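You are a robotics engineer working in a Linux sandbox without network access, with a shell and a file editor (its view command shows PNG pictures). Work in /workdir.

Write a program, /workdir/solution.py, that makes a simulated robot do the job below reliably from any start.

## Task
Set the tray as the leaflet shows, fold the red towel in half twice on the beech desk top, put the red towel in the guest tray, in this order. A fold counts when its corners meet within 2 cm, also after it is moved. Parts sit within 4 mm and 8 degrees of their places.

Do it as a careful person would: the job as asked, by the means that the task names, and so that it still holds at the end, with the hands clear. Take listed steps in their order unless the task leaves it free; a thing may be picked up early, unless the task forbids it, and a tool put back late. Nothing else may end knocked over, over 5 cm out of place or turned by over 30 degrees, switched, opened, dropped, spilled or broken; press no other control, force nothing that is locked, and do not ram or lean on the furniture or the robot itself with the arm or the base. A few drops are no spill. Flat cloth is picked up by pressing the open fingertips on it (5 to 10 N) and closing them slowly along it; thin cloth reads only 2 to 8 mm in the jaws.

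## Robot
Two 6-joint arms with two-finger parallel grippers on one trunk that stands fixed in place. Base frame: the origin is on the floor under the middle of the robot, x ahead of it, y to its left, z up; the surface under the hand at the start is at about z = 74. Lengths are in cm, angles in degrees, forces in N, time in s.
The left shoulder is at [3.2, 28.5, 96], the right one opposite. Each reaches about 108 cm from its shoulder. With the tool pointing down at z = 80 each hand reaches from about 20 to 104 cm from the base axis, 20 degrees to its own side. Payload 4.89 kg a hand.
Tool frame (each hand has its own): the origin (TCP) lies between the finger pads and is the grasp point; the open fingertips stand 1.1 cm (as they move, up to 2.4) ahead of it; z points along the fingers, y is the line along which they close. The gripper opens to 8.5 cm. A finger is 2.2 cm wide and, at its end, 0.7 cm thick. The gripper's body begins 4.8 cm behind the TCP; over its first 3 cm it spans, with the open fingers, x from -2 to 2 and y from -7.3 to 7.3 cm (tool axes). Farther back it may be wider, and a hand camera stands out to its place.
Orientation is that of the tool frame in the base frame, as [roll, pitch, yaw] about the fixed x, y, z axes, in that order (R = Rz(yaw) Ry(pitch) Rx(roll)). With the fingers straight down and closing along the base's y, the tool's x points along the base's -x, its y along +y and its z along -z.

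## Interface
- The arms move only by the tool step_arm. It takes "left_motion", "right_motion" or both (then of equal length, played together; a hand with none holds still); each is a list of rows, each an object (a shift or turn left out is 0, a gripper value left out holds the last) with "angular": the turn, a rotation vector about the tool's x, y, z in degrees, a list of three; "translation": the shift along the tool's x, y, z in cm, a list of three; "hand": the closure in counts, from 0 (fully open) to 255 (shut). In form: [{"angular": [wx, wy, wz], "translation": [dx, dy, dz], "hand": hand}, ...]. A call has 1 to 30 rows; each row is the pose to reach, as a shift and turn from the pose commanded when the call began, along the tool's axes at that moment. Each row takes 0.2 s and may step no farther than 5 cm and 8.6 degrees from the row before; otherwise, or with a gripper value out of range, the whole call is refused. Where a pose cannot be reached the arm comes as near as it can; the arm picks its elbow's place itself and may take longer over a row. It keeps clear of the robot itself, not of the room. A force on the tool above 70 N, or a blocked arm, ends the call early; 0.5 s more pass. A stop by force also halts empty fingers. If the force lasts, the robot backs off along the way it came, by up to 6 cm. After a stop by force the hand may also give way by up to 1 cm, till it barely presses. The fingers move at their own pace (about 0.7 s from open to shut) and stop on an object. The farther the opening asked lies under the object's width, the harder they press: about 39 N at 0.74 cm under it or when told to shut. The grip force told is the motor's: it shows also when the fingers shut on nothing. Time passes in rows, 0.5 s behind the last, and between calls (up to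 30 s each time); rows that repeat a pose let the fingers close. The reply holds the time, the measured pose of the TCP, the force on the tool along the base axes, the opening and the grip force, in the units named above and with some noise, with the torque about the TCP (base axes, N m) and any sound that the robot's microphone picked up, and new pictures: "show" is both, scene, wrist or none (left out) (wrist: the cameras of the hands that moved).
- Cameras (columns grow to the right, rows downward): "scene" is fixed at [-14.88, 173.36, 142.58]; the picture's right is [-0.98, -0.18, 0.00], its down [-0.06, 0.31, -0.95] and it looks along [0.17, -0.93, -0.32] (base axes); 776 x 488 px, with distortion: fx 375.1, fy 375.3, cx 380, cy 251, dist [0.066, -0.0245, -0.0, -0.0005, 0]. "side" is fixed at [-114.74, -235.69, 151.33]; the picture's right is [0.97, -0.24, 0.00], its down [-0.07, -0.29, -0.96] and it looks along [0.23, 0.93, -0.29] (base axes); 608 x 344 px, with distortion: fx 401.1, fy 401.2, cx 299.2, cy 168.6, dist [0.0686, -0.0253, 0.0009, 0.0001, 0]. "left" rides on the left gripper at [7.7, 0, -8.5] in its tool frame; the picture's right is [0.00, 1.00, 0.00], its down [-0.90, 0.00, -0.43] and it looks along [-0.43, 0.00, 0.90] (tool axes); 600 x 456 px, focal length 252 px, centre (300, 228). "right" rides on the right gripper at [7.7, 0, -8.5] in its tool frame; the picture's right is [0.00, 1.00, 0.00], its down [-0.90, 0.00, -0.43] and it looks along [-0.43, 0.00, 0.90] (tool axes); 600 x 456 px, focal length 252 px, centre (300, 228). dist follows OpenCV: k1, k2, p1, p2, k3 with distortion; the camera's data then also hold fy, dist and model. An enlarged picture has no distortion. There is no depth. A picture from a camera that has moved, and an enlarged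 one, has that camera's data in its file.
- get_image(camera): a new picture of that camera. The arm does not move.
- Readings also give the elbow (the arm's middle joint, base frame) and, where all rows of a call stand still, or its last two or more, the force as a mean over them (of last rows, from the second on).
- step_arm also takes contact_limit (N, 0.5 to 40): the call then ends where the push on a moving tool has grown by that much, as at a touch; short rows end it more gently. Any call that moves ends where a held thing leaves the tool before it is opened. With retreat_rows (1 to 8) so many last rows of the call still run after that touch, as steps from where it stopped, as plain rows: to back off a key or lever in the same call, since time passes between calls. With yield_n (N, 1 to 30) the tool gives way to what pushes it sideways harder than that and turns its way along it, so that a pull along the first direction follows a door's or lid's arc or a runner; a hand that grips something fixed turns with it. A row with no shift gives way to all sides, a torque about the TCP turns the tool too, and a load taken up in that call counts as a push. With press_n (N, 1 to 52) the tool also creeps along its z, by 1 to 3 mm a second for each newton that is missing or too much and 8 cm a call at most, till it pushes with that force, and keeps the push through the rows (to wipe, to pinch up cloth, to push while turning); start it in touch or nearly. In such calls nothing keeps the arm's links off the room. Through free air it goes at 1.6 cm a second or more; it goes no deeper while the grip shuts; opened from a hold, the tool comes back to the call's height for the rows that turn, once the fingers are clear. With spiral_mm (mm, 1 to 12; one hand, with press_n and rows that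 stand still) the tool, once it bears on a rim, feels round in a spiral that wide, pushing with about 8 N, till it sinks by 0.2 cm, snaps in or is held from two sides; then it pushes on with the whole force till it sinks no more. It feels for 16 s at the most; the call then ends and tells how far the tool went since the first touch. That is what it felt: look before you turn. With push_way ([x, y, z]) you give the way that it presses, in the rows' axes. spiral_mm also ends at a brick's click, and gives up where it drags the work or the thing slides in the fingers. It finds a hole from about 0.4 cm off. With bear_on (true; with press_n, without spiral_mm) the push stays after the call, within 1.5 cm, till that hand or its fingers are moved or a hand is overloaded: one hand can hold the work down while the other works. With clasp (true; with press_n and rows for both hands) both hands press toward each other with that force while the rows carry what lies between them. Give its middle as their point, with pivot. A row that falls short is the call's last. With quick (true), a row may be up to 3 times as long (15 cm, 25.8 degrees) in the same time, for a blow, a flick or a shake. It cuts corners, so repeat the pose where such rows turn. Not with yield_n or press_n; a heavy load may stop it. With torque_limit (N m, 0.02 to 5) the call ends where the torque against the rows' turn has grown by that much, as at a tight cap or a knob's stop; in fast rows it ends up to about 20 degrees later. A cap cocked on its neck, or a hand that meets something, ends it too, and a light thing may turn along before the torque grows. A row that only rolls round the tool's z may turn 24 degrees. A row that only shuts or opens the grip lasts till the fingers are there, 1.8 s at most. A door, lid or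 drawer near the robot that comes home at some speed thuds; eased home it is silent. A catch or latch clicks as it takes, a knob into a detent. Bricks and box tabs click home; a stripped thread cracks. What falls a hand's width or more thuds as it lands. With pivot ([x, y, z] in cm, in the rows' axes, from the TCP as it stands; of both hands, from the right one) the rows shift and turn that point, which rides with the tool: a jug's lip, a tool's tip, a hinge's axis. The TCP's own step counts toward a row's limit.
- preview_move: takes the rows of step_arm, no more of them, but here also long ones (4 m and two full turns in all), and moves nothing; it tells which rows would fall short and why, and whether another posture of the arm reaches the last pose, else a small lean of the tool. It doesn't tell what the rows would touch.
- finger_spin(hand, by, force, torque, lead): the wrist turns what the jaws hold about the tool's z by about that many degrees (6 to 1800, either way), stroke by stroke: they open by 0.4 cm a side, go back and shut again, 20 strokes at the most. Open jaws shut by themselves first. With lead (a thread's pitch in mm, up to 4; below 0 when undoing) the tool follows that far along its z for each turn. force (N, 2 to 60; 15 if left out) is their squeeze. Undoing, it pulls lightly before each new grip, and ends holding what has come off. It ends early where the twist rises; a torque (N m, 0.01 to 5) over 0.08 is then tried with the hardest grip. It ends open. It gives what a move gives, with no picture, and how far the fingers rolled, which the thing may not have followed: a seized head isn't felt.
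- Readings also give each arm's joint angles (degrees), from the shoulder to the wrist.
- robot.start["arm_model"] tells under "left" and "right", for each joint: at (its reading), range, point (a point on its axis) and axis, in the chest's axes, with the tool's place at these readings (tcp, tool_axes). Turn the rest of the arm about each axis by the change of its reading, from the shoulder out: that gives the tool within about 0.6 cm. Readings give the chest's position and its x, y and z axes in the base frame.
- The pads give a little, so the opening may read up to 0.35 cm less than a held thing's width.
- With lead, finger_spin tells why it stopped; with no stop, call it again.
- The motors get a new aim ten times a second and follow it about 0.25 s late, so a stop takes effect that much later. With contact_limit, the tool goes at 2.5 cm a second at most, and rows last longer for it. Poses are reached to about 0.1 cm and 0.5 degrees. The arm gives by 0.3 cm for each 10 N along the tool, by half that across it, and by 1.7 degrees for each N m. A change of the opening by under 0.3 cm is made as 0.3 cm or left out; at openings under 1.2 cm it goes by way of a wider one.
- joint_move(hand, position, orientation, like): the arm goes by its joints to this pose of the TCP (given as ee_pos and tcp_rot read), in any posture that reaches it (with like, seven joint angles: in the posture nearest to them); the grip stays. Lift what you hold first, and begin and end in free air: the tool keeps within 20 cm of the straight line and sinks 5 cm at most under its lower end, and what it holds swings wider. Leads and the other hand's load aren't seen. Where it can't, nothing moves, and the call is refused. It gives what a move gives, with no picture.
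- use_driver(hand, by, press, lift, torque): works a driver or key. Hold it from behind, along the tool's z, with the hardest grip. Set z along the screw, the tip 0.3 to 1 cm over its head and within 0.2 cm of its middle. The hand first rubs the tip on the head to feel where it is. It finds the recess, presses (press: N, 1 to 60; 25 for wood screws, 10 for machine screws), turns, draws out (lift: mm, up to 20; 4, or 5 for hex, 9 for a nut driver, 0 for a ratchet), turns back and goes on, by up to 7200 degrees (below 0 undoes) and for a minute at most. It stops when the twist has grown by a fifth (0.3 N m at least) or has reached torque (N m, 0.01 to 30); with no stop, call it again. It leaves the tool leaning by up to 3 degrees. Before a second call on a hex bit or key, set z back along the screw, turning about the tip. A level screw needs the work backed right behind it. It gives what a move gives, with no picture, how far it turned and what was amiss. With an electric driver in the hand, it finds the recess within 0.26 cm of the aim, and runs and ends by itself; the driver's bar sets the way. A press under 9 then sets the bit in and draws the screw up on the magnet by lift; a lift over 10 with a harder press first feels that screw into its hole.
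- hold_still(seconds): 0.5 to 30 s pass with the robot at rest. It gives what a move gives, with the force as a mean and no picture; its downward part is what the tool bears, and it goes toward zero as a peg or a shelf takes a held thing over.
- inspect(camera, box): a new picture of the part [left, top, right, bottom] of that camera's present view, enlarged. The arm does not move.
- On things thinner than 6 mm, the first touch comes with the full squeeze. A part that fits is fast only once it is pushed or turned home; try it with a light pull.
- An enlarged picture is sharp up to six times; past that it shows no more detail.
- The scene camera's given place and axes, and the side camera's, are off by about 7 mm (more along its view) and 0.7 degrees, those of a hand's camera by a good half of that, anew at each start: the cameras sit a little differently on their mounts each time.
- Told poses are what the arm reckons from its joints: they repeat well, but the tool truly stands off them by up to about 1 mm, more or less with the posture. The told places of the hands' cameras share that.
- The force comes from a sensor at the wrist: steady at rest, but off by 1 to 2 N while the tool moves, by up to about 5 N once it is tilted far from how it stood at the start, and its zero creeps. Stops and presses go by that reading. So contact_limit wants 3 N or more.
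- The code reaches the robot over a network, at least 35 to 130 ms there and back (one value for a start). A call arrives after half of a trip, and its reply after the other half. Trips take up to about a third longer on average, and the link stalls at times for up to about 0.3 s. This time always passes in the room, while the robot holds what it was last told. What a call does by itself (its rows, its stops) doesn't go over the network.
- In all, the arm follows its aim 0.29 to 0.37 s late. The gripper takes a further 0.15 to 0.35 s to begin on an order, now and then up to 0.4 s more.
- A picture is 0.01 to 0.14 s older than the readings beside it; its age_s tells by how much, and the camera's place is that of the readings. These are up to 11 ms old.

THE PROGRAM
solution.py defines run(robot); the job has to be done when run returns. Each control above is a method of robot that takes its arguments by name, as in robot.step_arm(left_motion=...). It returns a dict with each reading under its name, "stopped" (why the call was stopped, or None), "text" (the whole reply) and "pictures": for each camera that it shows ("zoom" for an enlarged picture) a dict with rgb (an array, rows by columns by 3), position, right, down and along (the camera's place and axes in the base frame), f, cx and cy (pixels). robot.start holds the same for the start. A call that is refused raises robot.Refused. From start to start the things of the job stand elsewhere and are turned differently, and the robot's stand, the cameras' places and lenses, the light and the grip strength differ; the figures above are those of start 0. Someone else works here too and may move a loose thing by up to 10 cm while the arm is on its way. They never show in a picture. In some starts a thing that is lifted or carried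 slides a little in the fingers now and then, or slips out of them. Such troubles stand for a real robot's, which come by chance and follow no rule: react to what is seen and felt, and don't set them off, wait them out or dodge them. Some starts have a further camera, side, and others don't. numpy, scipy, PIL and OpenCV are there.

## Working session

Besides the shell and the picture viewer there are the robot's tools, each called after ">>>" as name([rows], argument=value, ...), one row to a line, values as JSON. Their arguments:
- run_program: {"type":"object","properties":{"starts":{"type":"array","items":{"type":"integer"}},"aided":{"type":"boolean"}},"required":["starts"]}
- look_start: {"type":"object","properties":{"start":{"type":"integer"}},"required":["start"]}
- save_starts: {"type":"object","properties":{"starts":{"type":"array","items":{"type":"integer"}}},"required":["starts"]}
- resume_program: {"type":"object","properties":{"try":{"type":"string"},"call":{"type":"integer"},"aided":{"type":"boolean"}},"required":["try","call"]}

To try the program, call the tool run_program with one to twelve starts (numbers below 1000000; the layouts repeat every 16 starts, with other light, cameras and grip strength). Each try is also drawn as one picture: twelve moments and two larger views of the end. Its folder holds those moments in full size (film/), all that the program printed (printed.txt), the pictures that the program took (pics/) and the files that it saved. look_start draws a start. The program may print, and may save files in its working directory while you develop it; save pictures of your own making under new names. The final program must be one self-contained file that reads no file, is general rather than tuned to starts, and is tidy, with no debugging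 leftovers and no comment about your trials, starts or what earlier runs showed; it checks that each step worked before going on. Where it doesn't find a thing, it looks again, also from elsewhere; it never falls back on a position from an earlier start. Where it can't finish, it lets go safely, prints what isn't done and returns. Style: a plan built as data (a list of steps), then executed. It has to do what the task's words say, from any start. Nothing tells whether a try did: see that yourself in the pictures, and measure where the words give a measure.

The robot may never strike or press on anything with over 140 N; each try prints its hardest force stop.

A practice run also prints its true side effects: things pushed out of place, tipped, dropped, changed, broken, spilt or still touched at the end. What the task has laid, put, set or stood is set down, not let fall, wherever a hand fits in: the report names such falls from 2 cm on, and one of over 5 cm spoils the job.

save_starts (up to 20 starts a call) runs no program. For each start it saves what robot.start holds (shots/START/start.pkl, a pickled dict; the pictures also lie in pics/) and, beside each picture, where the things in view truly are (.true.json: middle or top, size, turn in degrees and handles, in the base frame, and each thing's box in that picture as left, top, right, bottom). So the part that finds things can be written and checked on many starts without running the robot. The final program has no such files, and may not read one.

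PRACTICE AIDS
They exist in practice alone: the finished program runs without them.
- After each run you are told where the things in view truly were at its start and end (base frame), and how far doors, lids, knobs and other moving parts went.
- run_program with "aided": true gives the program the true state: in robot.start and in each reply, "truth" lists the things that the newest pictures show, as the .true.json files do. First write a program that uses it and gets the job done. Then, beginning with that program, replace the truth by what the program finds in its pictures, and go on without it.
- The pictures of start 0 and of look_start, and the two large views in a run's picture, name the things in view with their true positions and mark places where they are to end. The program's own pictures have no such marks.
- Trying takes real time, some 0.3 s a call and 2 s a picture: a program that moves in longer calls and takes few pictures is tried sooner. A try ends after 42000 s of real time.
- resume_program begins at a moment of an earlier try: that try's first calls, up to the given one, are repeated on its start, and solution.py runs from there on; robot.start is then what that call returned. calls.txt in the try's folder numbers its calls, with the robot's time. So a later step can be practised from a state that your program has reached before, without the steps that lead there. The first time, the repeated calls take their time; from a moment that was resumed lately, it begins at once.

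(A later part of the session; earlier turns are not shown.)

```bash
cd /workdir && cat src/a_head.py src/b_motion.py src/d_bench.py src/f_cloth.py src/h_plan.py
```

```text
"""Set the guest tea tray, fold the red towel twice and lay it in the tray.

Lengths are in cm and angles in degrees, in the robot's base frame.  A hand's pose is the
6-vector (x, y, z, yaw, lean x, lean y): at yaw 0 the hand camera looks along +x and the jaws
close along y; the lean is the way the fingers point off the vertical, its length the angle.
"""
import itertools
from dataclasses import dataclass
from functools import cached_property, partial
from typing import Callable, Optional

import cv2
import numpy as np
from scipy import ndimage, optimize
from scipy.spatial.transform import Rotation

HANDS = ("left", "right")
SIDE = {"left": 1.0, "right": -1.0}
UP = np.array([0.0, 0.0, 1.0])
TOOL_DOWN = np.diag([-1.0, 1.0, -1.0])
DESK_GUESS = 74.0
OPEN = 8.5
FINGER_WIDTH = 2.2


class Trouble(Exception):
    """A step did not work out."""


# ---------------------------------------------------------------- geometry

def unit(vector):
    return np.asarray(vector, float) / max(np.linalg.norm(vector), 1e-9)


def heading(angle):
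    return np.array([np.cos(np.radians(angle)), np.sin(np.radians(angle))])


def bearing(vector):
    return float(np.degrees(np.arctan2(vector[1], vector[0])))


def wrap(angle, period=360.0):
    return (angle + period / 2) % period - period / 2


def across(vector):
    return np.array([-vector[1], vector[0]])


def gap(a, b):
    return float(np.linalg.norm(np.asarray(a)[:2] - np.asarray(b)[:2]))


def pose_at(xy, z, yaw=0.0, lean=(0.0, 0.0)):
    return np.array([xy[0], xy[1], z, yaw, lean[0], lean[1]], float)


def shifted(pose, xy=(0.0, 0.0), z=0.0):
    return pose + np.array([xy[0], xy[1], z, 0.0, 0.0, 0.0])


def swing(lean):
    return Rotation.from_rotvec([lean[1], -lean[0], 0.0], degrees=True).as_matrix()


def axes_of(pose):
    return swing(pose[4:]) @ Rotation.from_euler("z", pose[3], degrees=True).as_matrix() @ TOOL_DOWN


def pose_of(point, axes, near_yaw):
    lean = unit(axes[:2, 2]) * np.degrees(np.arccos(np.clip(-axes[2, 2], -1.0, 1.0)))
    yaw = bearing((swing(lean).T @ axes @ TOOL_DOWN)[:, 0])
    return pose_at(point, point[2], near_yaw + wrap(yaw - near_yaw), lean)


def tip_length(opening):
    """How far the fingertips stand ahead of the TCP at this opening."""
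    return float(np.interp(opening, [0.0, 2.0, 4.5, 5.8, 7.0, 8.5], [2.45, 2.42, 2.2, 1.98, 1.68, 1.1]))


def tip_pose(xy, z, opening, yaw=0.0, lean=(0.0, 0.0)):
    """The pose that puts the point between the fingertips at this place."""
    pose = pose_at(xy, z, yaw, lean)
    pose[:3] -= tip_length(opening) * axes_of(pose)[:, 2]
    return pose


# ---------------------------------------------------------------- the arms

class Arms:
    """Moves the hands along paths of poses and keeps the newest readings."""

    STILL = {"translation": [0.0, 0.0, 0.0], "angular": [0.0, 0.0, 0.0]}
    GIVE = 0.055  # how far the told pose lies under the measured one for each newton of push

    def __init__(self, robot):
        self.robot = robot
        self.reply = robot.start
        self.halt = None
        self.aim = dict.fromkeys(HANDS, np.zeros(6))
        self.aim = {hand: self.measured(hand) for hand in HANDS}
        self.links = {hand: self._links(hand) for hand in HANDS}

    def _links(self, hand):
        model = self.robot.start["arm_model"][hand]
        point, axis = np.array(model["point"]), np.array(model["axis"])
        tcp, along = np.array(model["tcp"]), np.array(model["tool_axes"])[2]
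        hinge = unit(axis[1])
        wrist = (tcp - point[5]) @ along
        centre = tcp - wrist * along

        def span(a, b):
            return np.linalg.norm(np.cross(a - b, hinge))

        return {"shoulder": point[0] + self.robot.start["chest position"], "wrist": wrist,
                "aside": (centre - point[0]) @ hinge, "offset": span(centre, point[4]),
                "length": span(point[3], point[1]) + span(point[4], point[3])}

    def spare_reach(self, hand, pose):
        """How much longer the arm could stretch at this pose."""
        link, along = self.links[hand], axes_of(pose)[:, 2]
        centre = pose[:3] - link["wrist"] * along - link["shoulder"]
        turn = bearing(centre) - np.degrees(np.arcsin(link["aside"] / np.linalg.norm(centre[:2])))
        hinge = np.append(across(heading(turn)), 0.0)
        elbow_end = centre - link["offset"] * unit(np.cross(along, hinge))
        return link["length"] - np.linalg.norm(np.cross(elbow_end, hinge))

    def reaching(self, hand, xy, z, yaw, opening=0.0, lean=(0.0, 0.0)):
        """The pose with the fingertips' lowest edge at this place, leaning outward no more than the reach asks for.

        Where it can, it leans so that both fingertips stay level.
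        """
        outward = unit(np.asarray(xy)[:2] - self.links[hand]["shoulder"][:2])
        if opening and abs(outward @ heading(yaw)) > 0.6:
            outward = heading(yaw) * np.sign(outward @ heading(yaw))
        for angle in np.arange(0.0, 50.0, 2.0):
            pose = tip_pose(xy, z, opening, yaw, np.asarray(lean) + angle * outward)
            if self.spare_reach(hand, pose) > 2.0:
                break
        return shifted(pose, z=FINGER_WIDTH / 2 * abs(axes_of(pose)[2, 0]))

    def measured(self, hand):
        axes = Rotation.from_euler("xyz", self.reply[hand + "_tcp_rot"], degrees=True).as_matrix()
        return pose_of(self.reply[hand + "_ee_pos"], axes, self.aim[hand][3])

    def pose(self, hand):
        """The pose that the hand was last told to hold."""
        return self.aim[hand].copy()

    def force(self, hand):
        return np.array(self.reply[hand + "_force"], float)

    def opening(self, hand):
        return float(self.reply[hand + "_opening"])

    def _step(self, rows, **options):
        self.reply = self.robot.step_arm(**{hand + "_motion": r for hand, r in rows.items()}, **options)
        errors = {hand: self.measured(hand) - self.aim[hand] for hand in rows}
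        short = "press_n" not in options and any(np.linalg.norm(error[:3]) > 1.0 for error in errors.values())
        self.halt = self.reply["stopped"] or ("it fell short" if short else None)
        for hand, error in errors.items():
            self.aim[hand] = self.aim[hand] + (1.0 if self.halt or "press_n" in options else 0.25) * error
            if "press_n" in options:
                self.aim[hand][2] -= self.GIVE * max(self.force(hand)[2], 0.0)
        return bool(self.halt)

    @staticmethod
    def _counts(opening):
        return int(np.clip(round(255 * (1 - opening / OPEN)), 0, 255))

    def move(self, paths, step=4.5, opening=None, **options):
        """Play equally long lists of poses together.  Returns True if the move was stopped."""
        paths = {hand: np.vstack([self.pose(hand), path]) for hand, path in paths.items()}
        legs = np.array([np.diff(path, axis=0) for path in paths.values()])
        shift = np.linalg.norm(legs[..., :3], axis=2) / step
        turn = np.hypot(legs[..., 3], np.linalg.norm(legs[..., 4:], axis=2)) / 7.5
        clock = np.append(0.0, np.cumsum(np.maximum(shift, turn).max(axis=0) + 1e-6))
        ticks = np.linspace(0.0, clock[-1], int(np.ceil(clock[-1])) + 1)[1:]
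        if "contact_limit" not in options:
            ticks = np.append(ticks[:-1], clock[-1] - np.array([0.25 * ticks[0], 0.0]))
        for part in np.array_split(ticks, int(np.ceil(len(ticks) / 30))):
            rows = {}
            for hand, path in paths.items():
                poses = np.array([np.interp(part, clock, column) for column in path.T]).T
                rows[hand] = [self._row(self.aim[hand], pose, opening) for pose in poses]
                self.aim[hand] = poses[-1]
            if self._step(rows, **options):
                return True
        return False

    def _row(self, start, pose, opening):
        axes = axes_of(start)
        turn = Rotation.from_matrix(axes.T @ axes_of(pose)).as_rotvec(degrees=True)
        row = {"translation": (axes.T @ (pose - start)[:3]).tolist(), "angular": turn.tolist()}
        return row if opening is None else dict(row, hand=self._counts(opening))

    def grip(self, hands, *openings, **options):
        """Take the jaws through these openings with the hands at rest."""
        rows = [dict(self.STILL, hand=self._counts(opening)) for opening in openings]
        return self._step({hand: rows for hand in hands}, **options)

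    def grip_moving(self, ends, start, end, **options):
        """Change the opening slowly while the hands go to these poses."""
        rows, shares = {}, np.linspace(0.0, 1.0, int(abs(start - end) / 0.45) + 2)[1:]
        for hand, last in ends.items():
            first, self.aim[hand] = self.aim[hand], last
            rows[hand] = [self._row(first, first + share * (last - first), start + share * (end - start)) for share in shares]
        return self._step(rows, **options)

    def rest(self, hands, rows=2, **options):
        return self._step({hand: [self.STILL] * rows for hand in hands}, **options)


# ---------------------------------------------------------------- the work place

class Bench:
    """The robot at the desk, with all that it has found out about the place."""

    def __init__(self, robot):
        self.robot = robot
        self.arms = Arms(robot)
        self.cameras = {hand: Camera() for hand in HANDS}
        self.desk = DESK_GUESS
        self.places = {}
        self.seated = []
        self.wood = None
        self.front = None
        self.cloth = None

    def shown(self, hand):
        """The picture that came with the last move."""
        return View(self.arms.reply["pictures"][hand], self.cameras[hand], self.arms.opening(hand))

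    def look(self, hand):
        picture = self.robot.get_image(camera=hand)["pictures"][hand]
        return View(picture, self.cameras[hand], self.arms.opening(hand))

    def go(self, hand, *poses, **options):
        if self.arms.move({hand: list(poses)}, **options):
            raise Trouble(f"the {hand} hand was stopped: {self.arms.halt}")

    def go_both(self, paths, **options):
        if self.arms.move(paths, **options):
            raise Trouble(f"the hands were stopped: {self.arms.halt}")

    def raised(self, hand, height):
        pose = self.arms.pose(hand)
        pose[2] = max(pose[2], self.desk + height)
        return self.within_reach(hand, pose)

    def within_reach(self, hand, pose, spare=1.5):
        """The pose, drawn in toward the shoulder as far as the arm needs."""
        inward = unit(self.arms.links[hand]["shoulder"][:2] - pose[:2])
        while self.arms.spare_reach(hand, pose) < spare:
            pose = shifted(pose, 0.5 * inward)
        return pose

    def view_from(self, hand, xy, height, yaw=0.0):
        pose = self.within_reach(hand, pose_at(xy, self.desk + height, yaw))
        self.go(hand, self.raised(hand, min(height, 16.0)), pose, opening=OPEN, show="wrist")
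        return self.shown(hand)

    def overview(self):
        """Both hands look down on the whole desk."""
        paths = {hand: [self.raised(hand, 16.0), pose_at((77.0, 23.0 * SIDE[hand]), self.desk + 42.0)] for hand in HANDS}
        self.go_both(paths, opening=OPEN, show="wrist")
        views = [self.shown(hand) for hand in HANDS]
        for view in views:
            view.learn_tint(self.desk)
        self.wood = bare_wood(views, self.desk)
        return views

    def parked(self, hand):
        return pose_at((62.0, 42.0 * SIDE[hand]), self.desk + 28.0)

    def clearance(self):
        """For each cell of the work area, how far it is to the end of the bare desk top."""
        return ndimage.distance_transform_edt(np.pad(self.wood, 1))[1:-1, 1:-1] * CELL


def bare_wood(views, desk):
    """The cells of the work area where some view shows bare desk top."""
    grid = plane(WORK_X, WORK_Y, desk)
    wood = np.zeros(grid.shape[:2], bool)
    for view in views:
        wood |= view.sees(grid) & (sample(view.colour("wood"), view.project(grid)) > 0.5)
    return ndimage.binary_opening(wood, iterations=3)


def front_edge(views, desk):
    """The x at which the desk top begins."""
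    wood = bare_wood(views, desk)[:, np.abs(WORK_Y) < 20.0]
    return float(np.median(WORK_X[np.argmax(wood, axis=0)])) + 2 * CELL


def find_things(views, desk):
    found = {}
    for shapes, foot in (((CUP, LID), desk), ((STRAINER, POT), desk), (RINGS, desk + TRAY_FLOOR)):
        found.update(spot_all(shapes, views, foot, taken=[place for place, _ in found.values()]))
    return {shape: place for shape, (place, score) in found.items() if score > 0.3}


def feel_desk(bench):
    """Touch a bare spot of the desk with the open fingertips."""
    arms, grid = bench.arms, plane(WORK_X, WORK_Y, 0.0)
    room = np.minimum(bench.clearance(), 8.0)
    for place in bench.places.values():
        room = np.minimum(room, np.linalg.norm(grid[..., :2] - place[:2], axis=-1) - 3.0)
    room -= 0.1 * np.linalg.norm(grid[..., :2] - (70.0, -12.0), axis=-1)
    xy = grid[np.unravel_index(np.argmax(room), room.shape)][:2]
    bench.go("right", *(tip_pose(xy, bench.desk + height, OPEN) for height in (10.0, 2.0)))
    if arms.move({"right": [tip_pose(xy, bench.desk - 2.0, OPEN)]}, step=0.25, contact_limit=4.0):
        arms.rest(["right"])
        give = 0.03 * max(arms.reply["right_force"][2], 0.0)
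        bench.desk = arms.measured("right")[2] - tip_length(OPEN) + 0.3 * give
    bench.go("right", bench.raised("right", 14.0))


def survey(bench):
    """Find the parts and the rings from several sides, and calibrate the hand cameras on them."""
    views = bench.overview()
    for xy in ((70.0, -38.0), (80.0, -8.0), (62.0, -20.0), None):
        bench.places = find_things(views, bench.desk)
        missing = [shape.name for shape in PARTS + RINGS if shape not in bench.places]
        if not missing:
            break
        if xy is None:
            raise Trouble("not found: " + ", ".join(missing))
        views.append(bench.view_from("right", xy, 34.0))
    feel_desk(bench)
    parts, rings = (np.mean([bench.places[shape][:2] for shape in group], axis=0) for group in (PARTS, RINGS))
    views += [bench.view_from("right", parts, height, yaw) for height, yaw in ((19.0, 70.0), (21.0, -70.0))]
    ring_view = bench.view_from("right", rings + (-4.0, 2.0), 16.0, -10.0)
    bench.go("right", bench.parked("right"))
    views += [bench.view_from("left", parts + (-3.0, 7.0), height, yaw) for height, yaw in ((19.0, -90.0), (21.0, 40.0))]
    bench.go("left", bench.parked("left"))
    bench.places.update(find_things(views, bench.desk))
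    for ring, (place, score) in spot_all(RINGS, [ring_view], bench.desk + TRAY_FLOOR).items():
        if score > 0.3:
            bench.places[ring] = place
    calibrate(views + [ring_view], bench.places)
    bench.front = front_edge(views[:2], bench.desk)


# ---------------------------------------------------------------- seeing the towel

TOWEL_LONG, TOWEL_SHORT = 38.8, 27.3
AHEAD, LEFT = np.array([1.0, 0.0]), np.array([0.0, 1.0])
CORNERS = np.array([[1.0, 1.0], [-1.0, 1.0], [-1.0, -1.0], [1.0, -1.0]])
GRID = plane(WORK_X, WORK_Y, 0.0)[..., :2]


def disc(radius):
    ticks = np.arange(-round(radius / CELL), round(radius / CELL) + 1) * CELL
    return np.hypot(*np.meshgrid(ticks, ticks)) <= radius + 0.05


def within(xy, radius):
    return np.linalg.norm(GRID - xy[:2], axis=-1) < radius


@dataclass
class Corner:
    """A point of the silhouette that juts out, the way into the cloth from it, and its angle."""

    tip: np.ndarray
    inward: np.ndarray
    angle: float


@dataclass
class Box:
    """The rectangle that the silhouette fills best."""

    centre: np.ndarray
    axes: np.ndarray  # the directions of its sides: away from the robot, and to the left
    size: np.ndarray

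    @property
    def skew(self):
        return bearing(self.axes[0])

    def corner(self, signs, inset=0.0):
        return self.centre + (np.asarray(signs) * (self.size / 2 - inset)) @ self.axes


class Cloth:
    """The towel's silhouette and check pattern on the work area, as one view shows them."""

    def __init__(self, bench, view, height=0.3):
        grid = plane(WORK_X, WORK_Y, bench.desk + height)
        pixels, rings = view.project(grid), np.mean([bench.places[ring][:2] for ring in RINGS], axis=0)
        crockery = (GRID[..., 0] > rings[0] - 4.5) & (GRID[..., 1] < rings[1] + 11.0)
        self.view, self.seen = view, view.sees(grid)
        red = ndimage.binary_opening(self.seen & ~crockery & (sample(view.colour("towel"), pixels) > 0.5), disc(0.4))
        bright = sample(view.tone[..., 0], pixels)
        pale = (sample(view.colour("pale"), pixels) > 0.5) & (bright > np.sum(bright[red]) / max(red.sum(), 1) - 0.5)
        cloth = red | pale & self.seen & ndimage.binary_dilation(red, disc(1.0))
        patches, _ = ndimage.label(ndimage.binary_fill_holes(ndimage.binary_closing(cloth, disc(0.75))))
        self.mask = patches == 1 + np.argmax(np.bincount(patches.ravel(), minlength=2)[1:])
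        self.points = GRID[self.mask]
        self.share = len(self.points) * CELL ** 2 / (TOWEL_LONG * TOWEL_SHORT)
        self.pattern = sample(view.chroma()[..., 0], pixels)

    def is_whole(self):
        return self.share > 0.08 and self.seen[ndimage.binary_dilation(self.mask, iterations=2)].all()

    def corner_at(self, tip, radius=5.0):
        near = self.mask & within(tip, radius)
        return Corner(tip, unit(GRID[near].mean(axis=0) - tip), 360.0 * near.sum() / disc(radius).sum())

    def corners(self, radius=3.5):
        kernel = disc(radius).astype(np.float32)
        cover = cv2.filter2D(self.mask.astype(np.float32), -1, kernel / kernel.sum())
        cover[~self.mask] = 1.0
        tips = (cover == ndimage.minimum_filter(cover, size=int(6.0 / CELL))) & (cover < 0.42)
        return [self.corner_at(tip) for tip in GRID[tips]]

    def weave(self, xy, radius):
        """The direction of the uppermost stripes around a point, up to a quarter turn, and how evenly they run (0 to 1)."""
        slope = ndimage.sobel(self.pattern, 0) + 1j * ndimage.sobel(self.pattern, 1)
        slope = slope[ndimage.binary_erosion(self.mask, iterations=2) & within(xy, radius)]
        power = np.abs(slope) ** 2 + 1e-6
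        mean = np.sum(slope ** 4 / power) / (power.sum() + 1e-6)
        return np.angle(mean, deg=True) / 4, abs(mean)

    def span(self, along, aside, low, high):
        """Where the cloth begins and ends along a direction, over a band of places across it."""
        position, offset = self.points @ along, self.points @ aside
        lines = [position[np.abs(offset - middle) < 0.3] for middle in np.arange(low, high, 0.25)]
        ends = [(line.min(), line.max()) for line in lines if len(line)]
        if not ends:
            raise Trouble("the towel is out of shape")
        return np.median(ends, axis=0)

    @cached_property
    def box(self):
        angle, _ = self.weave(self.points.mean(axis=0), 25.0)
        axes = np.array([heading(angle), heading(angle + 90.0)])
        spans = np.array([self.span(along, aside, *np.percentile(self.points @ aside, (10, 90)))
                          for along, aside in (axes, axes[::-1])])
        return Box(spans.mean(axis=1) @ axes, axes, spans[:, 1] - spans[:, 0])

    def beside(self, axis, side, low=1.0, high=4.0):
        """Where the cloth begins and ends along one axis of its box, in a band inside one of the box's edges."""
        along, aside = self.box.axes[axis], side * self.box.axes[1 - axis]
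        edge = self.box.centre @ aside + self.box.size[1 - axis] / 2
        return self.span(along, aside, edge - high, edge - low)

    def shortfalls(self, size):
        """For each corner, how far the silhouette stays behind that of a sheet of this size."""
        offsets = (self.points - self.box.centre) @ self.box.axes.T
        return (np.sum(size) / 2 - np.max(offsets @ CORNERS.T, axis=0)) / np.sqrt(2.0)

    def stripes_along(self, start, end):
        """How plainly unbroken stripes run beside this line, as they do beside an edge that lies uppermost."""
        along = unit(end - start)
        inward = across(along) * np.sign((self.points.mean(axis=0) - start) @ across(along))
        way, depth = (GRID - start) @ along, (GRID - start) @ inward
        band = ndimage.binary_erosion(self.mask, iterations=2) & (way > 2.0) & (way < gap(start, end) - 9.0) & (np.abs(depth - 3.5) < 3.5)
        if band.sum() * CELL ** 2 < 60.0:
            return 0.0
        values = (self.pattern[band] - self.pattern[band].mean()) / self.pattern[band].std()
        return max(abs(np.mean(values * np.exp(2j * np.pi * (depth + slope * way)[band] / period)))
                   for period in np.arange(3.6, 4.9, 0.2) for slope in np.linspace(-0.08, 0.08, 9))

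    def neatness(self, corner):
        return self.weave(corner.tip + 3.5 * corner.inward, 3.5)[1]

    def free_edge(self):
        """The left and the right corner of a long edge that lies uppermost across the desk, or None."""
        choices = []
        for first, second in itertools.permutations(self.corners(), 2):
            length = gap(first.tip, second.tip)
            if 32.0 < length < 42.0 and abs(first.tip[1] - second.tip[1]) > 0.6 * length and self.neatness(first) > 0.38:
                stripes = self.stripes_along(first.tip, second.tip)
                score = stripes + 0.5 * (self.neatness(first) + self.neatness(second)) - 0.015 * abs(length - TOWEL_LONG)
                score += 0.15 * (self.share > 0.75 and first.tip[0] > self.box.centre[0])
                if stripes > 0.27:
                    choices.append((score - 0.004 * max(second.angle - 100.0, 0.0), first, second))
        if choices:
            return sorted(max(choices, key=lambda choice: choice[0])[1:], key=lambda corner: -corner.tip[1])


# ---------------------------------------------------------------- the plan

@dataclass(frozen=True)
class Step:
    """One step of the job.  A step on the towel has a test that tells from the last look at it whether its result holds."""

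    name: str
    action: Callable
    holds: Optional[Callable] = None


LEAFLET = (Seat(CUP, BIG_RING, 0.0), Seat(STRAINER, CUP, 3.2), Seat(LID, STRAINER, 4.3), Seat(POT, SMALL_RING, 0.0, -45.0))

PLAN = [
    Step("find the tea things", survey),
    *(Step(f"set the {seat.part.name} in the {seat.base.name}", partial(set_part, seat=seat)) for seat in LEAFLET),
    Step("spread the towel out", spread_towel, lies_open),
    Step("smooth its corners", smooth_towel, lies_flat),
    Step("fold it in half", fold_once, is_halved),
    Step("fold it in half again", fold_twice, is_quartered),
    Step("lay it in the tray", stow_towel, is_stowed),
]
SETBACKS = 8


def free_hands(bench):
    """Take the hands clear, and lay down the towel if one of them holds it in the air."""
    arms = bench.arms
    aloft = [hand for hand in HANDS if holds_cloth(bench, hand) and arms.pose(hand)[2] > bench.desk + 7.0][:1]
    for hand in reversed(HANDS):
        if hand not in aloft:
            arms.grip([hand], max(arms.opening(hand), 5.0))
            along = axes_of(arms.pose(hand))[:, 2]
            back = bench.within_reach(hand, shifted(arms.pose(hand), -5.0 * along[:2], -5.0 * along[2]))
            high = bench.within_reach(hand, shifted(back, z=max(bench.desk + 18.0 - back[2], 0.0)))
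            arms.move({hand: [back, high, bench.parked(hand)]}, step=3.5)
    for hand in aloft:
        lay_on_desk(bench, hand)


def step_to_repeat(bench, index):
    """After a setback: the last step up to this one that can start from the towel as it now lies."""
    if PLAN[index - 1].holds and PLAN[index].holds:
        see_towel(bench, "right", bench.cloth.box.centre, 0.5)
        while PLAN[index - 1].holds and not PLAN[index - 1].holds(bench):
            index -= 1
    return index


def run(robot):
    bench, index, setbacks, shaken = Bench(robot), 0, 0, False
    while index < len(PLAN) and setbacks <= SETBACKS:
        try:
            if shaken:
                free_hands(bench)
                index, shaken = step_to_repeat(bench, index), False
            step = PLAN[index]
            note('STEP', step.name)
            step.action(bench)
            if step.holds and not step.holds(bench):
                raise Trouble("the towel does not lie as it should")
            dump(bench)
            index += 1
        except (Trouble, robot.Refused) as trouble:
            print(f"setback in '{PLAN[index].name}': {trouble}")
            note('SETBACK', trouble)
            setbacks, shaken = setbacks + 1, True
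    if index < len(PLAN):
        print("not done:", "; ".join(step.name for step in PLAN[index:]))
        free_hands(bench)
```

```bash
cd /workdir && cat dev/e_all.py dev/debug.py dev/common.py build.py dev/p.py dev/log.sh dev/rep.sh; ls runs/032_start54 | head -20; nproc; free -g
```

```text
START=int(os.getcwd().split('start')[-1])
FLIP={51,63}
def force_flip(turned): return START in FLIP and not turned
SETBACKS=3
_run=run
def run(robot): _run(Spy(robot))
import time, pickle, os
def truth(r):
    t=r.get('truth') or []
    if isinstance(t,dict): t=t.get('things',t)
    return {(x['name']+('_top' if 'top' in x else '')):x for x in t}
class Spy:
    """Logs every call to log.txt and keeps every reply that has pictures."""
    def __init__(s,robot):
        s.robot=robot; s.start=robot.start; s.Refused=robot.Refused; s.n=0; s.t0=time.time(); s.f=open('log.txt','a'); s.truth=truth(robot.start)
        Spy.me=s
    def note(s,*a):
        print(*a,file=s.f,flush=True)
    def __getattr__(s,name):
        def call(**k):
            r=getattr(s.robot,name)(**k); s.n+=1
            line='#%d %.0fs %s'%(s.n,time.time()-s.t0,name)
            if 't' in r: line+=' t=%.1f'%r['t']
            for h in HANDS:
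                if h+'_motion' in k and h+'_ee_pos' in r:
                    line+=' | %s%d %s %s F%s o%.2f'%(h[0],len(k[h+'_motion']),r[h+'_ee_pos'],r[h+'_tcp_rot'],r[h+'_force'],r[h+'_opening'])
            line+=' '+' '.join('%s=%s'%(a,b) for a,b in k.items() if 'motion' not in a)
            if r.get('stopped'): line+=' STOP '+r['stopped'][:70]
            extra=[l for l in r['text'].split('\n') if not l.startswith(('t:','left_','right_','chest','left joints','right joints','stopped')) and ' times; ' not in l and l.strip()]
            if extra: line+=' TEXT '+' / '.join(extra)[:300]
            s.note(line)
            if r.get('pictures'):
                pickle.dump(r,open('reply_%03d.pkl'%s.n,'wb'))
                T=truth(r); s.truth.update(T)
                t=T.get('red towel')
                if t and (t['own_corners']!=getattr(s,'was',None)):
                    s.was=t['own_corners']; s.note('      towel',t['own_corners'],t['lies_open'],t['top_z'])
            return r
        return call
def note(*a): Spy.me.note(*a)
def dump(bench):
    pickle.dump(dict(desk=bench.desk,places={s.name:p for s,p in bench.places.items()},cams={h:(c.mount,c.tint) for h,c in bench.cameras.items()},wood=bench.wood,front=bench.front),open('state.pkl','wb'))
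def resume(robot,d):
    bench=Bench.__new__(Bench); st=pickle.load(open(d+'/state.pkl','rb'))
    if 'arm_model' not in robot.start:
        s0=pickle.load(open('/workdir/shots/0/start.pkl','rb')); robot.start=dict(s0,**robot.start)
    bench.__init__(robot); bench.desk=st['desk']; bench.wood=st['wood']
    bench.front=st.get('front',57.3)
    for h,(m,t) in st['cams'].items(): bench.cameras[h].mount=m; bench.cameras[h].tint=t
    bench.places={s:st['places'][s.name] for s in PARTS+RINGS}; bench.seated=list(PARTS); dump(bench)
    return bench
def corners(): return np.array(Spy.me.truth['red towel']['own_corners'])
def snapshot(bench,hand,cloth):
    if cloth.share<0.02: return
    v=cloth.view; px=v.project(np.column_stack([cloth.points,np.full(len(cloth.points),bench.desk)])); lo,hi=px.min(0)-20,px.max(0)+20
    c=(lo+hi)/2; h=max((hi-lo)[0]/2,(hi-lo)[1]/2*600/456); h=np.array([h,h*456/600]); c=np.clip(c,h,v.size-h)
    try: bench.robot.inspect(camera=hand,box=[int(x) for x in (*(c-h),*(c+h))])
    except Exception as e: note('zoom',e)
    if 'red towel' in Spy.me.truth:
        C=corners(); d=np.linalg.norm(C[:,None]-C[None],axis=-1); note('   TRUTH',str(C.tolist()).replace(' ',''),'sides %.1f %.1f / %.1f %.1f diag %.1f %.1f all %.2f'%(d[0,1],d[2,3],d[0,3],d[1,2],d[0,2],d[1,3],d.max()))
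"""usage: build.py [experiment file]: joins src/*.py (plus dev/debug.py and the experiment) into solution.py"""
import sys,glob
code=''.join(open(f).read() for f in sorted(glob.glob('/workdir/src/*.py')))
open('/workdir/dev/lib.py','w').write(code)
if len(sys.argv)>1:
    code+='\n\n'+open('/workdir/dev/debug.py').read()+'\n\n'+open('/workdir/dev/common.py').read()+'\n\n'+open(sys.argv[1]).read()
compile(code,'solution.py','exec')
open('/workdir/solution.py','w').write(code)
"""p.py RUN cols scale n:key ...: raw pictures of replies"""
from util import *
d='/workdir/runs/'+sys.argv[1]; ims=[]; names=[]
for a in sys.argv[4:]:
    n,k=a.split(':'); k={'l':'left','r':'right','z':'zoom','s':'scene','d':'side'}[k]
    ims.append(reply(d,int(n))['pictures'][k]['rgb'][:,:,::-1].copy()); names.append(a)
mont(ims,'/workdir/view/a.png',int(sys.argv[2]),float(sys.argv[3]),names)
for d in "$@"; do echo "== $d"; sed -n '/STEP spread\|variant/,$p' /workdir/runs/$d/log.txt | grep -v inspect | sed -E 's/ [0-9]+s step_arm t=[0-9.]+//; s/, /,/g; s/\] \[[^]]*\] F/] F/g; s/show=(wrist|both)/P/; s/press_n=/p/' | cut -c1-200; done
for d in /workdir/runs/$1_start*; do echo "== $d $(grep -o ' t=[0-9.]*' $d/log.txt | tail -1)"; sed -n "/${3:-STEP spread}/,\$p" $d/log.txt | grep -vE "^#|      towel|   touch .* changed 0\.[01]" | sed 's/^ *//' | sed -E 's/np.float[0-9]+//g; s/  +/ /g' | cut -c1-${2:-170} | tr '\n' '|' | sed 's/|STEP/\nSTEP/g'; echo; grep STOP $d/log.txt | grep -v contact_limit | cut -c1-330; grep TEXT $d/log.txt | grep -v inspect | sed -E 's/^(#[0-9]+).*TEXT/\1/' | cut -c1-200 | head -8; cat $d/printed.txt | tail -8; done
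calls.txt
film
film.png
log.txt
pics
printed.txt
reply_001.pkl
reply_006.pkl
reply_007.pkl
reply_008.pkl
reply_010.pkl
reply_011.pkl
reply_013.pkl
reply_015.pkl
reply_018.pkl
reply_019.pkl
reply_022.pkl
reply_023.pkl
reply_025.pkl
reply_028.pkl
2
               total        used        free      shared  buff/cache   available
Mem:               3           0           3           0           0           3
Swap:              0           0           0
```

```bash
cd /workdir && sh dev/log.sh 032_start54 | sed -n '1,200p' | cut -c1-190 | sed -n '/flat?/,$p' | head -60
```

```text
   flat? share 0.97 [26.3 38.4] short [-0.7  1.4  0.5  0.7]
   open? share 0.97 [78.7  5. ] [26.3 38.4] 1.0
#98 | l8 [78.74,29.17,90.49] F[-0.2,-0.7,-0.7] o8.51 
#99 | r14 [78.7,1.0,76.22] F[0.7,-0.3,0.3] o6.99 
#100 | r4 [78.73,1.05,75.74] F[-2.0,-0.5,10.5] o7.11 p10.0 bear_on=True
#101 | l9 [83.48,17.39,77.11] F[0.3,-0.5,-0.4] o0.00 
#102 | l4 [83.49,17.42,76.56] F[-0.1,-0.8,1.1] o0.00 p3.0
#103 | l4 [83.49,17.42,76.55] F[-0.2,-0.5,3.1] o0.00 p3.0
#104 | l10 [93.36,25.91,76.56] F[-3.0,-3.2,3.4] o0.00 p3.0 P
      towel [[65.4,-13.1,74.8],[92.7,-12.8,74.3],[97.0,24.2,74.6],[70.1,25.7,74.3]] 0.91 75.6
#105 | l17 [73.5,17.25,77.03] F[-0.6,-0.8,0.2] o0.00 
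#106 | l4 [73.52,17.33,76.56] F[-0.4,-0.7,1.3] o0.00 p3.0
#107 | l4 [73.51,17.33,76.56] F[-0.1,-0.8,2.2] o0.00 p3.0
#108 | l10 [63.78,24.97,76.54] F[14.0,-18.0,2.7] o0.00 p3.0 P
      towel [[62.5,-6.2,75.1],[89.8,-9.9,74.1],[86.6,26.0,74.7],[62.0,30.8,74.1]] 0.83 75.9
#109 | l4 [63.78,24.94,84.39] F[11.4,-14.6,-1.7] o0.00 | r4 [78.18,1.66,82.99] F[-10.9,14.1,-0.4] o7.14 
#110 | r7 [78.74,-8.75,89.31] F[0.8,0.2,-0.2] o6.99  STOP stopped in row 4 (right hand): the held thing left the tool; the comma
SETBACK the right hand was stopped: stopped in row 4 (right hand): the held thing left the tool; the commanded pose is now the measured one
#111 | r1 [78.75,-8.79,89.32] F[0.9,0.2,-0.1] o6.99 
#112 | r14 [61.93,-42.02,101.97] F[0.9,0.4,-0.3] o6.99 
#113 | l1 [63.47,25.38,84.26] F[-0.4,-0.8,-0.7] o4.98 
#114 | l11 [62.01,42.05,102.16] F[-0.7,-1.0,-0.7] o4.98 
#115 | l12 [62.0,42.07,102.16] F[-0.5,-0.4,-1.0] o8.51 | r12 [73.28,1.54,111.92] F[0.4,-0.4,-0.1] o8.51 P
      towel [[61.4,35.4,0.1],[59.3,10.1,0.8],[53.3,8.4,0.1],[56.4,34.7,0.5]] 0.22 4.8
#116 | l12 [75.1,31.9,111.91] F[-0.7,-0.2,-0.9] o8.51 | r12 [61.93,-42.01,102.02] F[0.5,-0.4,-0.1] o8.51 P
#117 | l6 [62.02,42.07,102.11] F[-0.3,-0.7,-0.5] o8.51 | r6 [75.0,-31.98,111.93] F[0.4,-0.4,-0.2] o8.51 P
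#118 | l11 [63.99,0.0,111.93] F[0.2,-0.1,-0.9] o8.51 | r11 [62.0,-42.04,102.04] F[1.0,-0.1,0.5] o8.51 P
   TRUTH [[61.4,35.4,0.1],[59.3,10.1,0.8],[53.3,8.4,0.1],[56.4,34.7,0.5]] sides 25.4 26.5 / 5.1 6.3 diag 28.2 24.8 all 28.19
#120 | l4 [57.04,8.64,111.98] F[0.2,-0.8,-0.8] o8.51 | r4 [62.02,-42.0,102.03] F[1.0,-0.2,0.1] o8.51 P
   TRUTH [[61.4,35.4,0.1],[59.3,10.1,0.8],[53.3,8.4,0.1],[56.4,34.7,0.5]] sides 25.4 26.5 / 5.1 6.3 diag 28.2 24.8 all 28.19
SETBACK the towel is not to be seen
#122 | r1 [62.01,-42.03,102.04] F[0.8,-0.2,0.0] o8.51 
#123 | r4 [62.01,-42.02,102.01] F[0.6,-0.5,0.2] o8.51 
#124 | l1 [57.04,8.63,111.98] F[-0.4,-0.9,-0.6] o8.51 
#125 | l13 [61.88,42.0,102.0] F[-0.7,-1.1,-0.2] o8.51 
#126 | l15 [61.97,42.05,101.99] F[-0.5,-1.0,-0.8] o8.51 | r15 [53.53,15.1,111.9] F[1.0,-0.2,-0.3] o8.51 P
   TRUTH [[61.4,35.4,0.1],[59.3,10.1,0.8],[53.3,8.4,0.1],[56.4,34.7,0.5]] sides 25.4 26.5 / 5.1 6.3 diag 28.2 24.8 all 28.19
#128 | l2 [61.98,42.0,102.01] F[-0.1,-0.6,-0.8] o8.51 | r2 [52.24,19.21,111.9] F[0.4,-0.9,0.1] o8.51 P
   TRUTH [[61.4,35.4,0.1],[59.3,10.1,0.8],[53.3,8.4,0.1],[56.4,34.7,0.5]] sides 25.4 26.5 / 5.1 6.3 diag 28.2 24.8 all 28.19
#130 | l15 [75.06,32.0,111.99] F[-0.4,-0.6,-0.9] o8.51 | r15 [61.88,-42.05,102.09] F[0.6,0.0,-0.1] o8.51 P
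#131 | l6 [61.96,41.99,102.02] F[-0.4,-0.8,-0.6] o8.51 | r6 [74.97,-32.0,112.01] F[0.2,-0.9,-0.2] o8.51 P
#132 | l11 [64.04,0.0,111.95] F[-0.1,-0.4,-0.6] o8.51 | r11 [61.94,-42.0,102.06] F[1.0,0.2,0.4] o8.51 P
   TRUTH [[61.4,35.4,0.1],[59.3,10.1,0.8],[53.3,8.4,0.1],[56.4,34.7,0.5]] sides 25.4 26.5 / 5.1 6.3 diag 28.2 24.8 all 28.19
#134 | l4 [57.02,8.64,111.97] F[0.0,-1.0,-0.7] o8.51 | r4 [61.93,-41.98,102.05] F[0.2,-0.2,0.0] o8.51 P
   TRUTH [[61.4,35.4,0.1],[59.3,10.1,0.8],[53.3,8.4,0.1],[56.4,34.7,0.5]] sides 25.4 26.5 / 5.1 6.3 diag 28.2 24.8 all 28.19
SETBACK the towel is not to be seen
#136 | r1 [61.93,-41.98,102.06] F[0.6,-0.1,-0.1] o8.51 
#137 | r4 [61.95,-41.99,102.01] F[0.5,-0.5,0.3] o8.51 
#138 | l1 [57.04,8.6,111.95] F[0.3,-1.1,-0.4] o8.51 
#139 | l13 [62.01,41.99,102.04] F[-0.1,-1.1,-0.4] o8.51 
#140 | l15 [62.0,42.01,102.04] F[-0.6,-0.8,-0.4] o8.51 | r15 [53.48,15.07,111.9] F[0.8,-0.8,-0.3] o8.51 P
   TRUTH [[61.4,35.4,0.1],[59.3,10.1,0.8],[53.3,8.4,0.1],[56.4,34.7,0.5]] sides 25.4 26.5 / 5.1 6.3 diag 28.2 24.8 all 28.19
#142 | l2 [62.02,42.01,102.02] F[-0.4,-0.8,-0.2] o8.51 | r2 [52.17,18.97,111.91] F[1.1,-0.7,0.1] o8.51 P
   TRUTH [[61.4,35.4,0.1],[59.3,10.1,0.8],[53.3,8.4,0.1],[56.4,34.7,0.5]] sides 25.4 26.5 / 5.1 6.3 diag 28.2 24.8 all 28.19
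#144 | l15 [74.99,31.97,111.95] F[-0.7,-0.8,-0.6] o8.51 | r15 [61.99,-42.1,102.05] F[0.6,0.1,0.4] o8.51 P
#145 | l6 [62.0,42.04,102.06] F[0.0,-1.1,-0.3] o8.51 | r6 [74.97,-31.98,112.0] F[0.3,-0.3,-0.6] o8.51 P
#146 | l11 [63.89,-0.03,111.86] F[-0.3,-0.5,-0.3] o8.51 | r11 [62.03,-42.0,101.97] F[1.1,-0.3,0.5] o8.51 P
   TRUTH [[61.4,35.4,0.1],[59.3,10.1,0.8],[53.3,8.4,0.1],[56.4,34.7,0.5]] sides 25.4 26.5 / 5.1 6.3 diag 28.2 24.8 all 28.19
#148 | l4 [56.85,8.68,111.94] F[-0.5,-1.0,-0.5] o8.51 | r4 [62.0,-41.97,102.02] F[0.9,-0.1,0.1] o8.51 P
   TRUTH [[61.4,35.4,0.1],[59.3,10.1,0.8],[53.3,8.4,0.1],[56.4,34.7,0.5]] sides 25.4 26.5 / 5.1 6.3 diag 28.2 24.8 all 28.19
```

```bash
cd /workdir/dev && python p.py 032_start54 2 1.0 104:l 108:l && cp ../view/a.png ../view/b.png; ls ../runs/032_start54/film; ls ../runs/032_start54/reply_09*
```

```text
00_0s.png
01_19s.png
02_48s.png
03_72s.png
04_91s.png
05_112s.png
06_134s.png
07_161s.png
08_197s.png
09_252s.png
10_300s.png
11_352s.png
../runs/032_start54/reply_090.pkl
../runs/032_start54/reply_091.pkl
../runs/032_start54/reply_096.pkl
../runs/032_start54/reply_097.pkl
```

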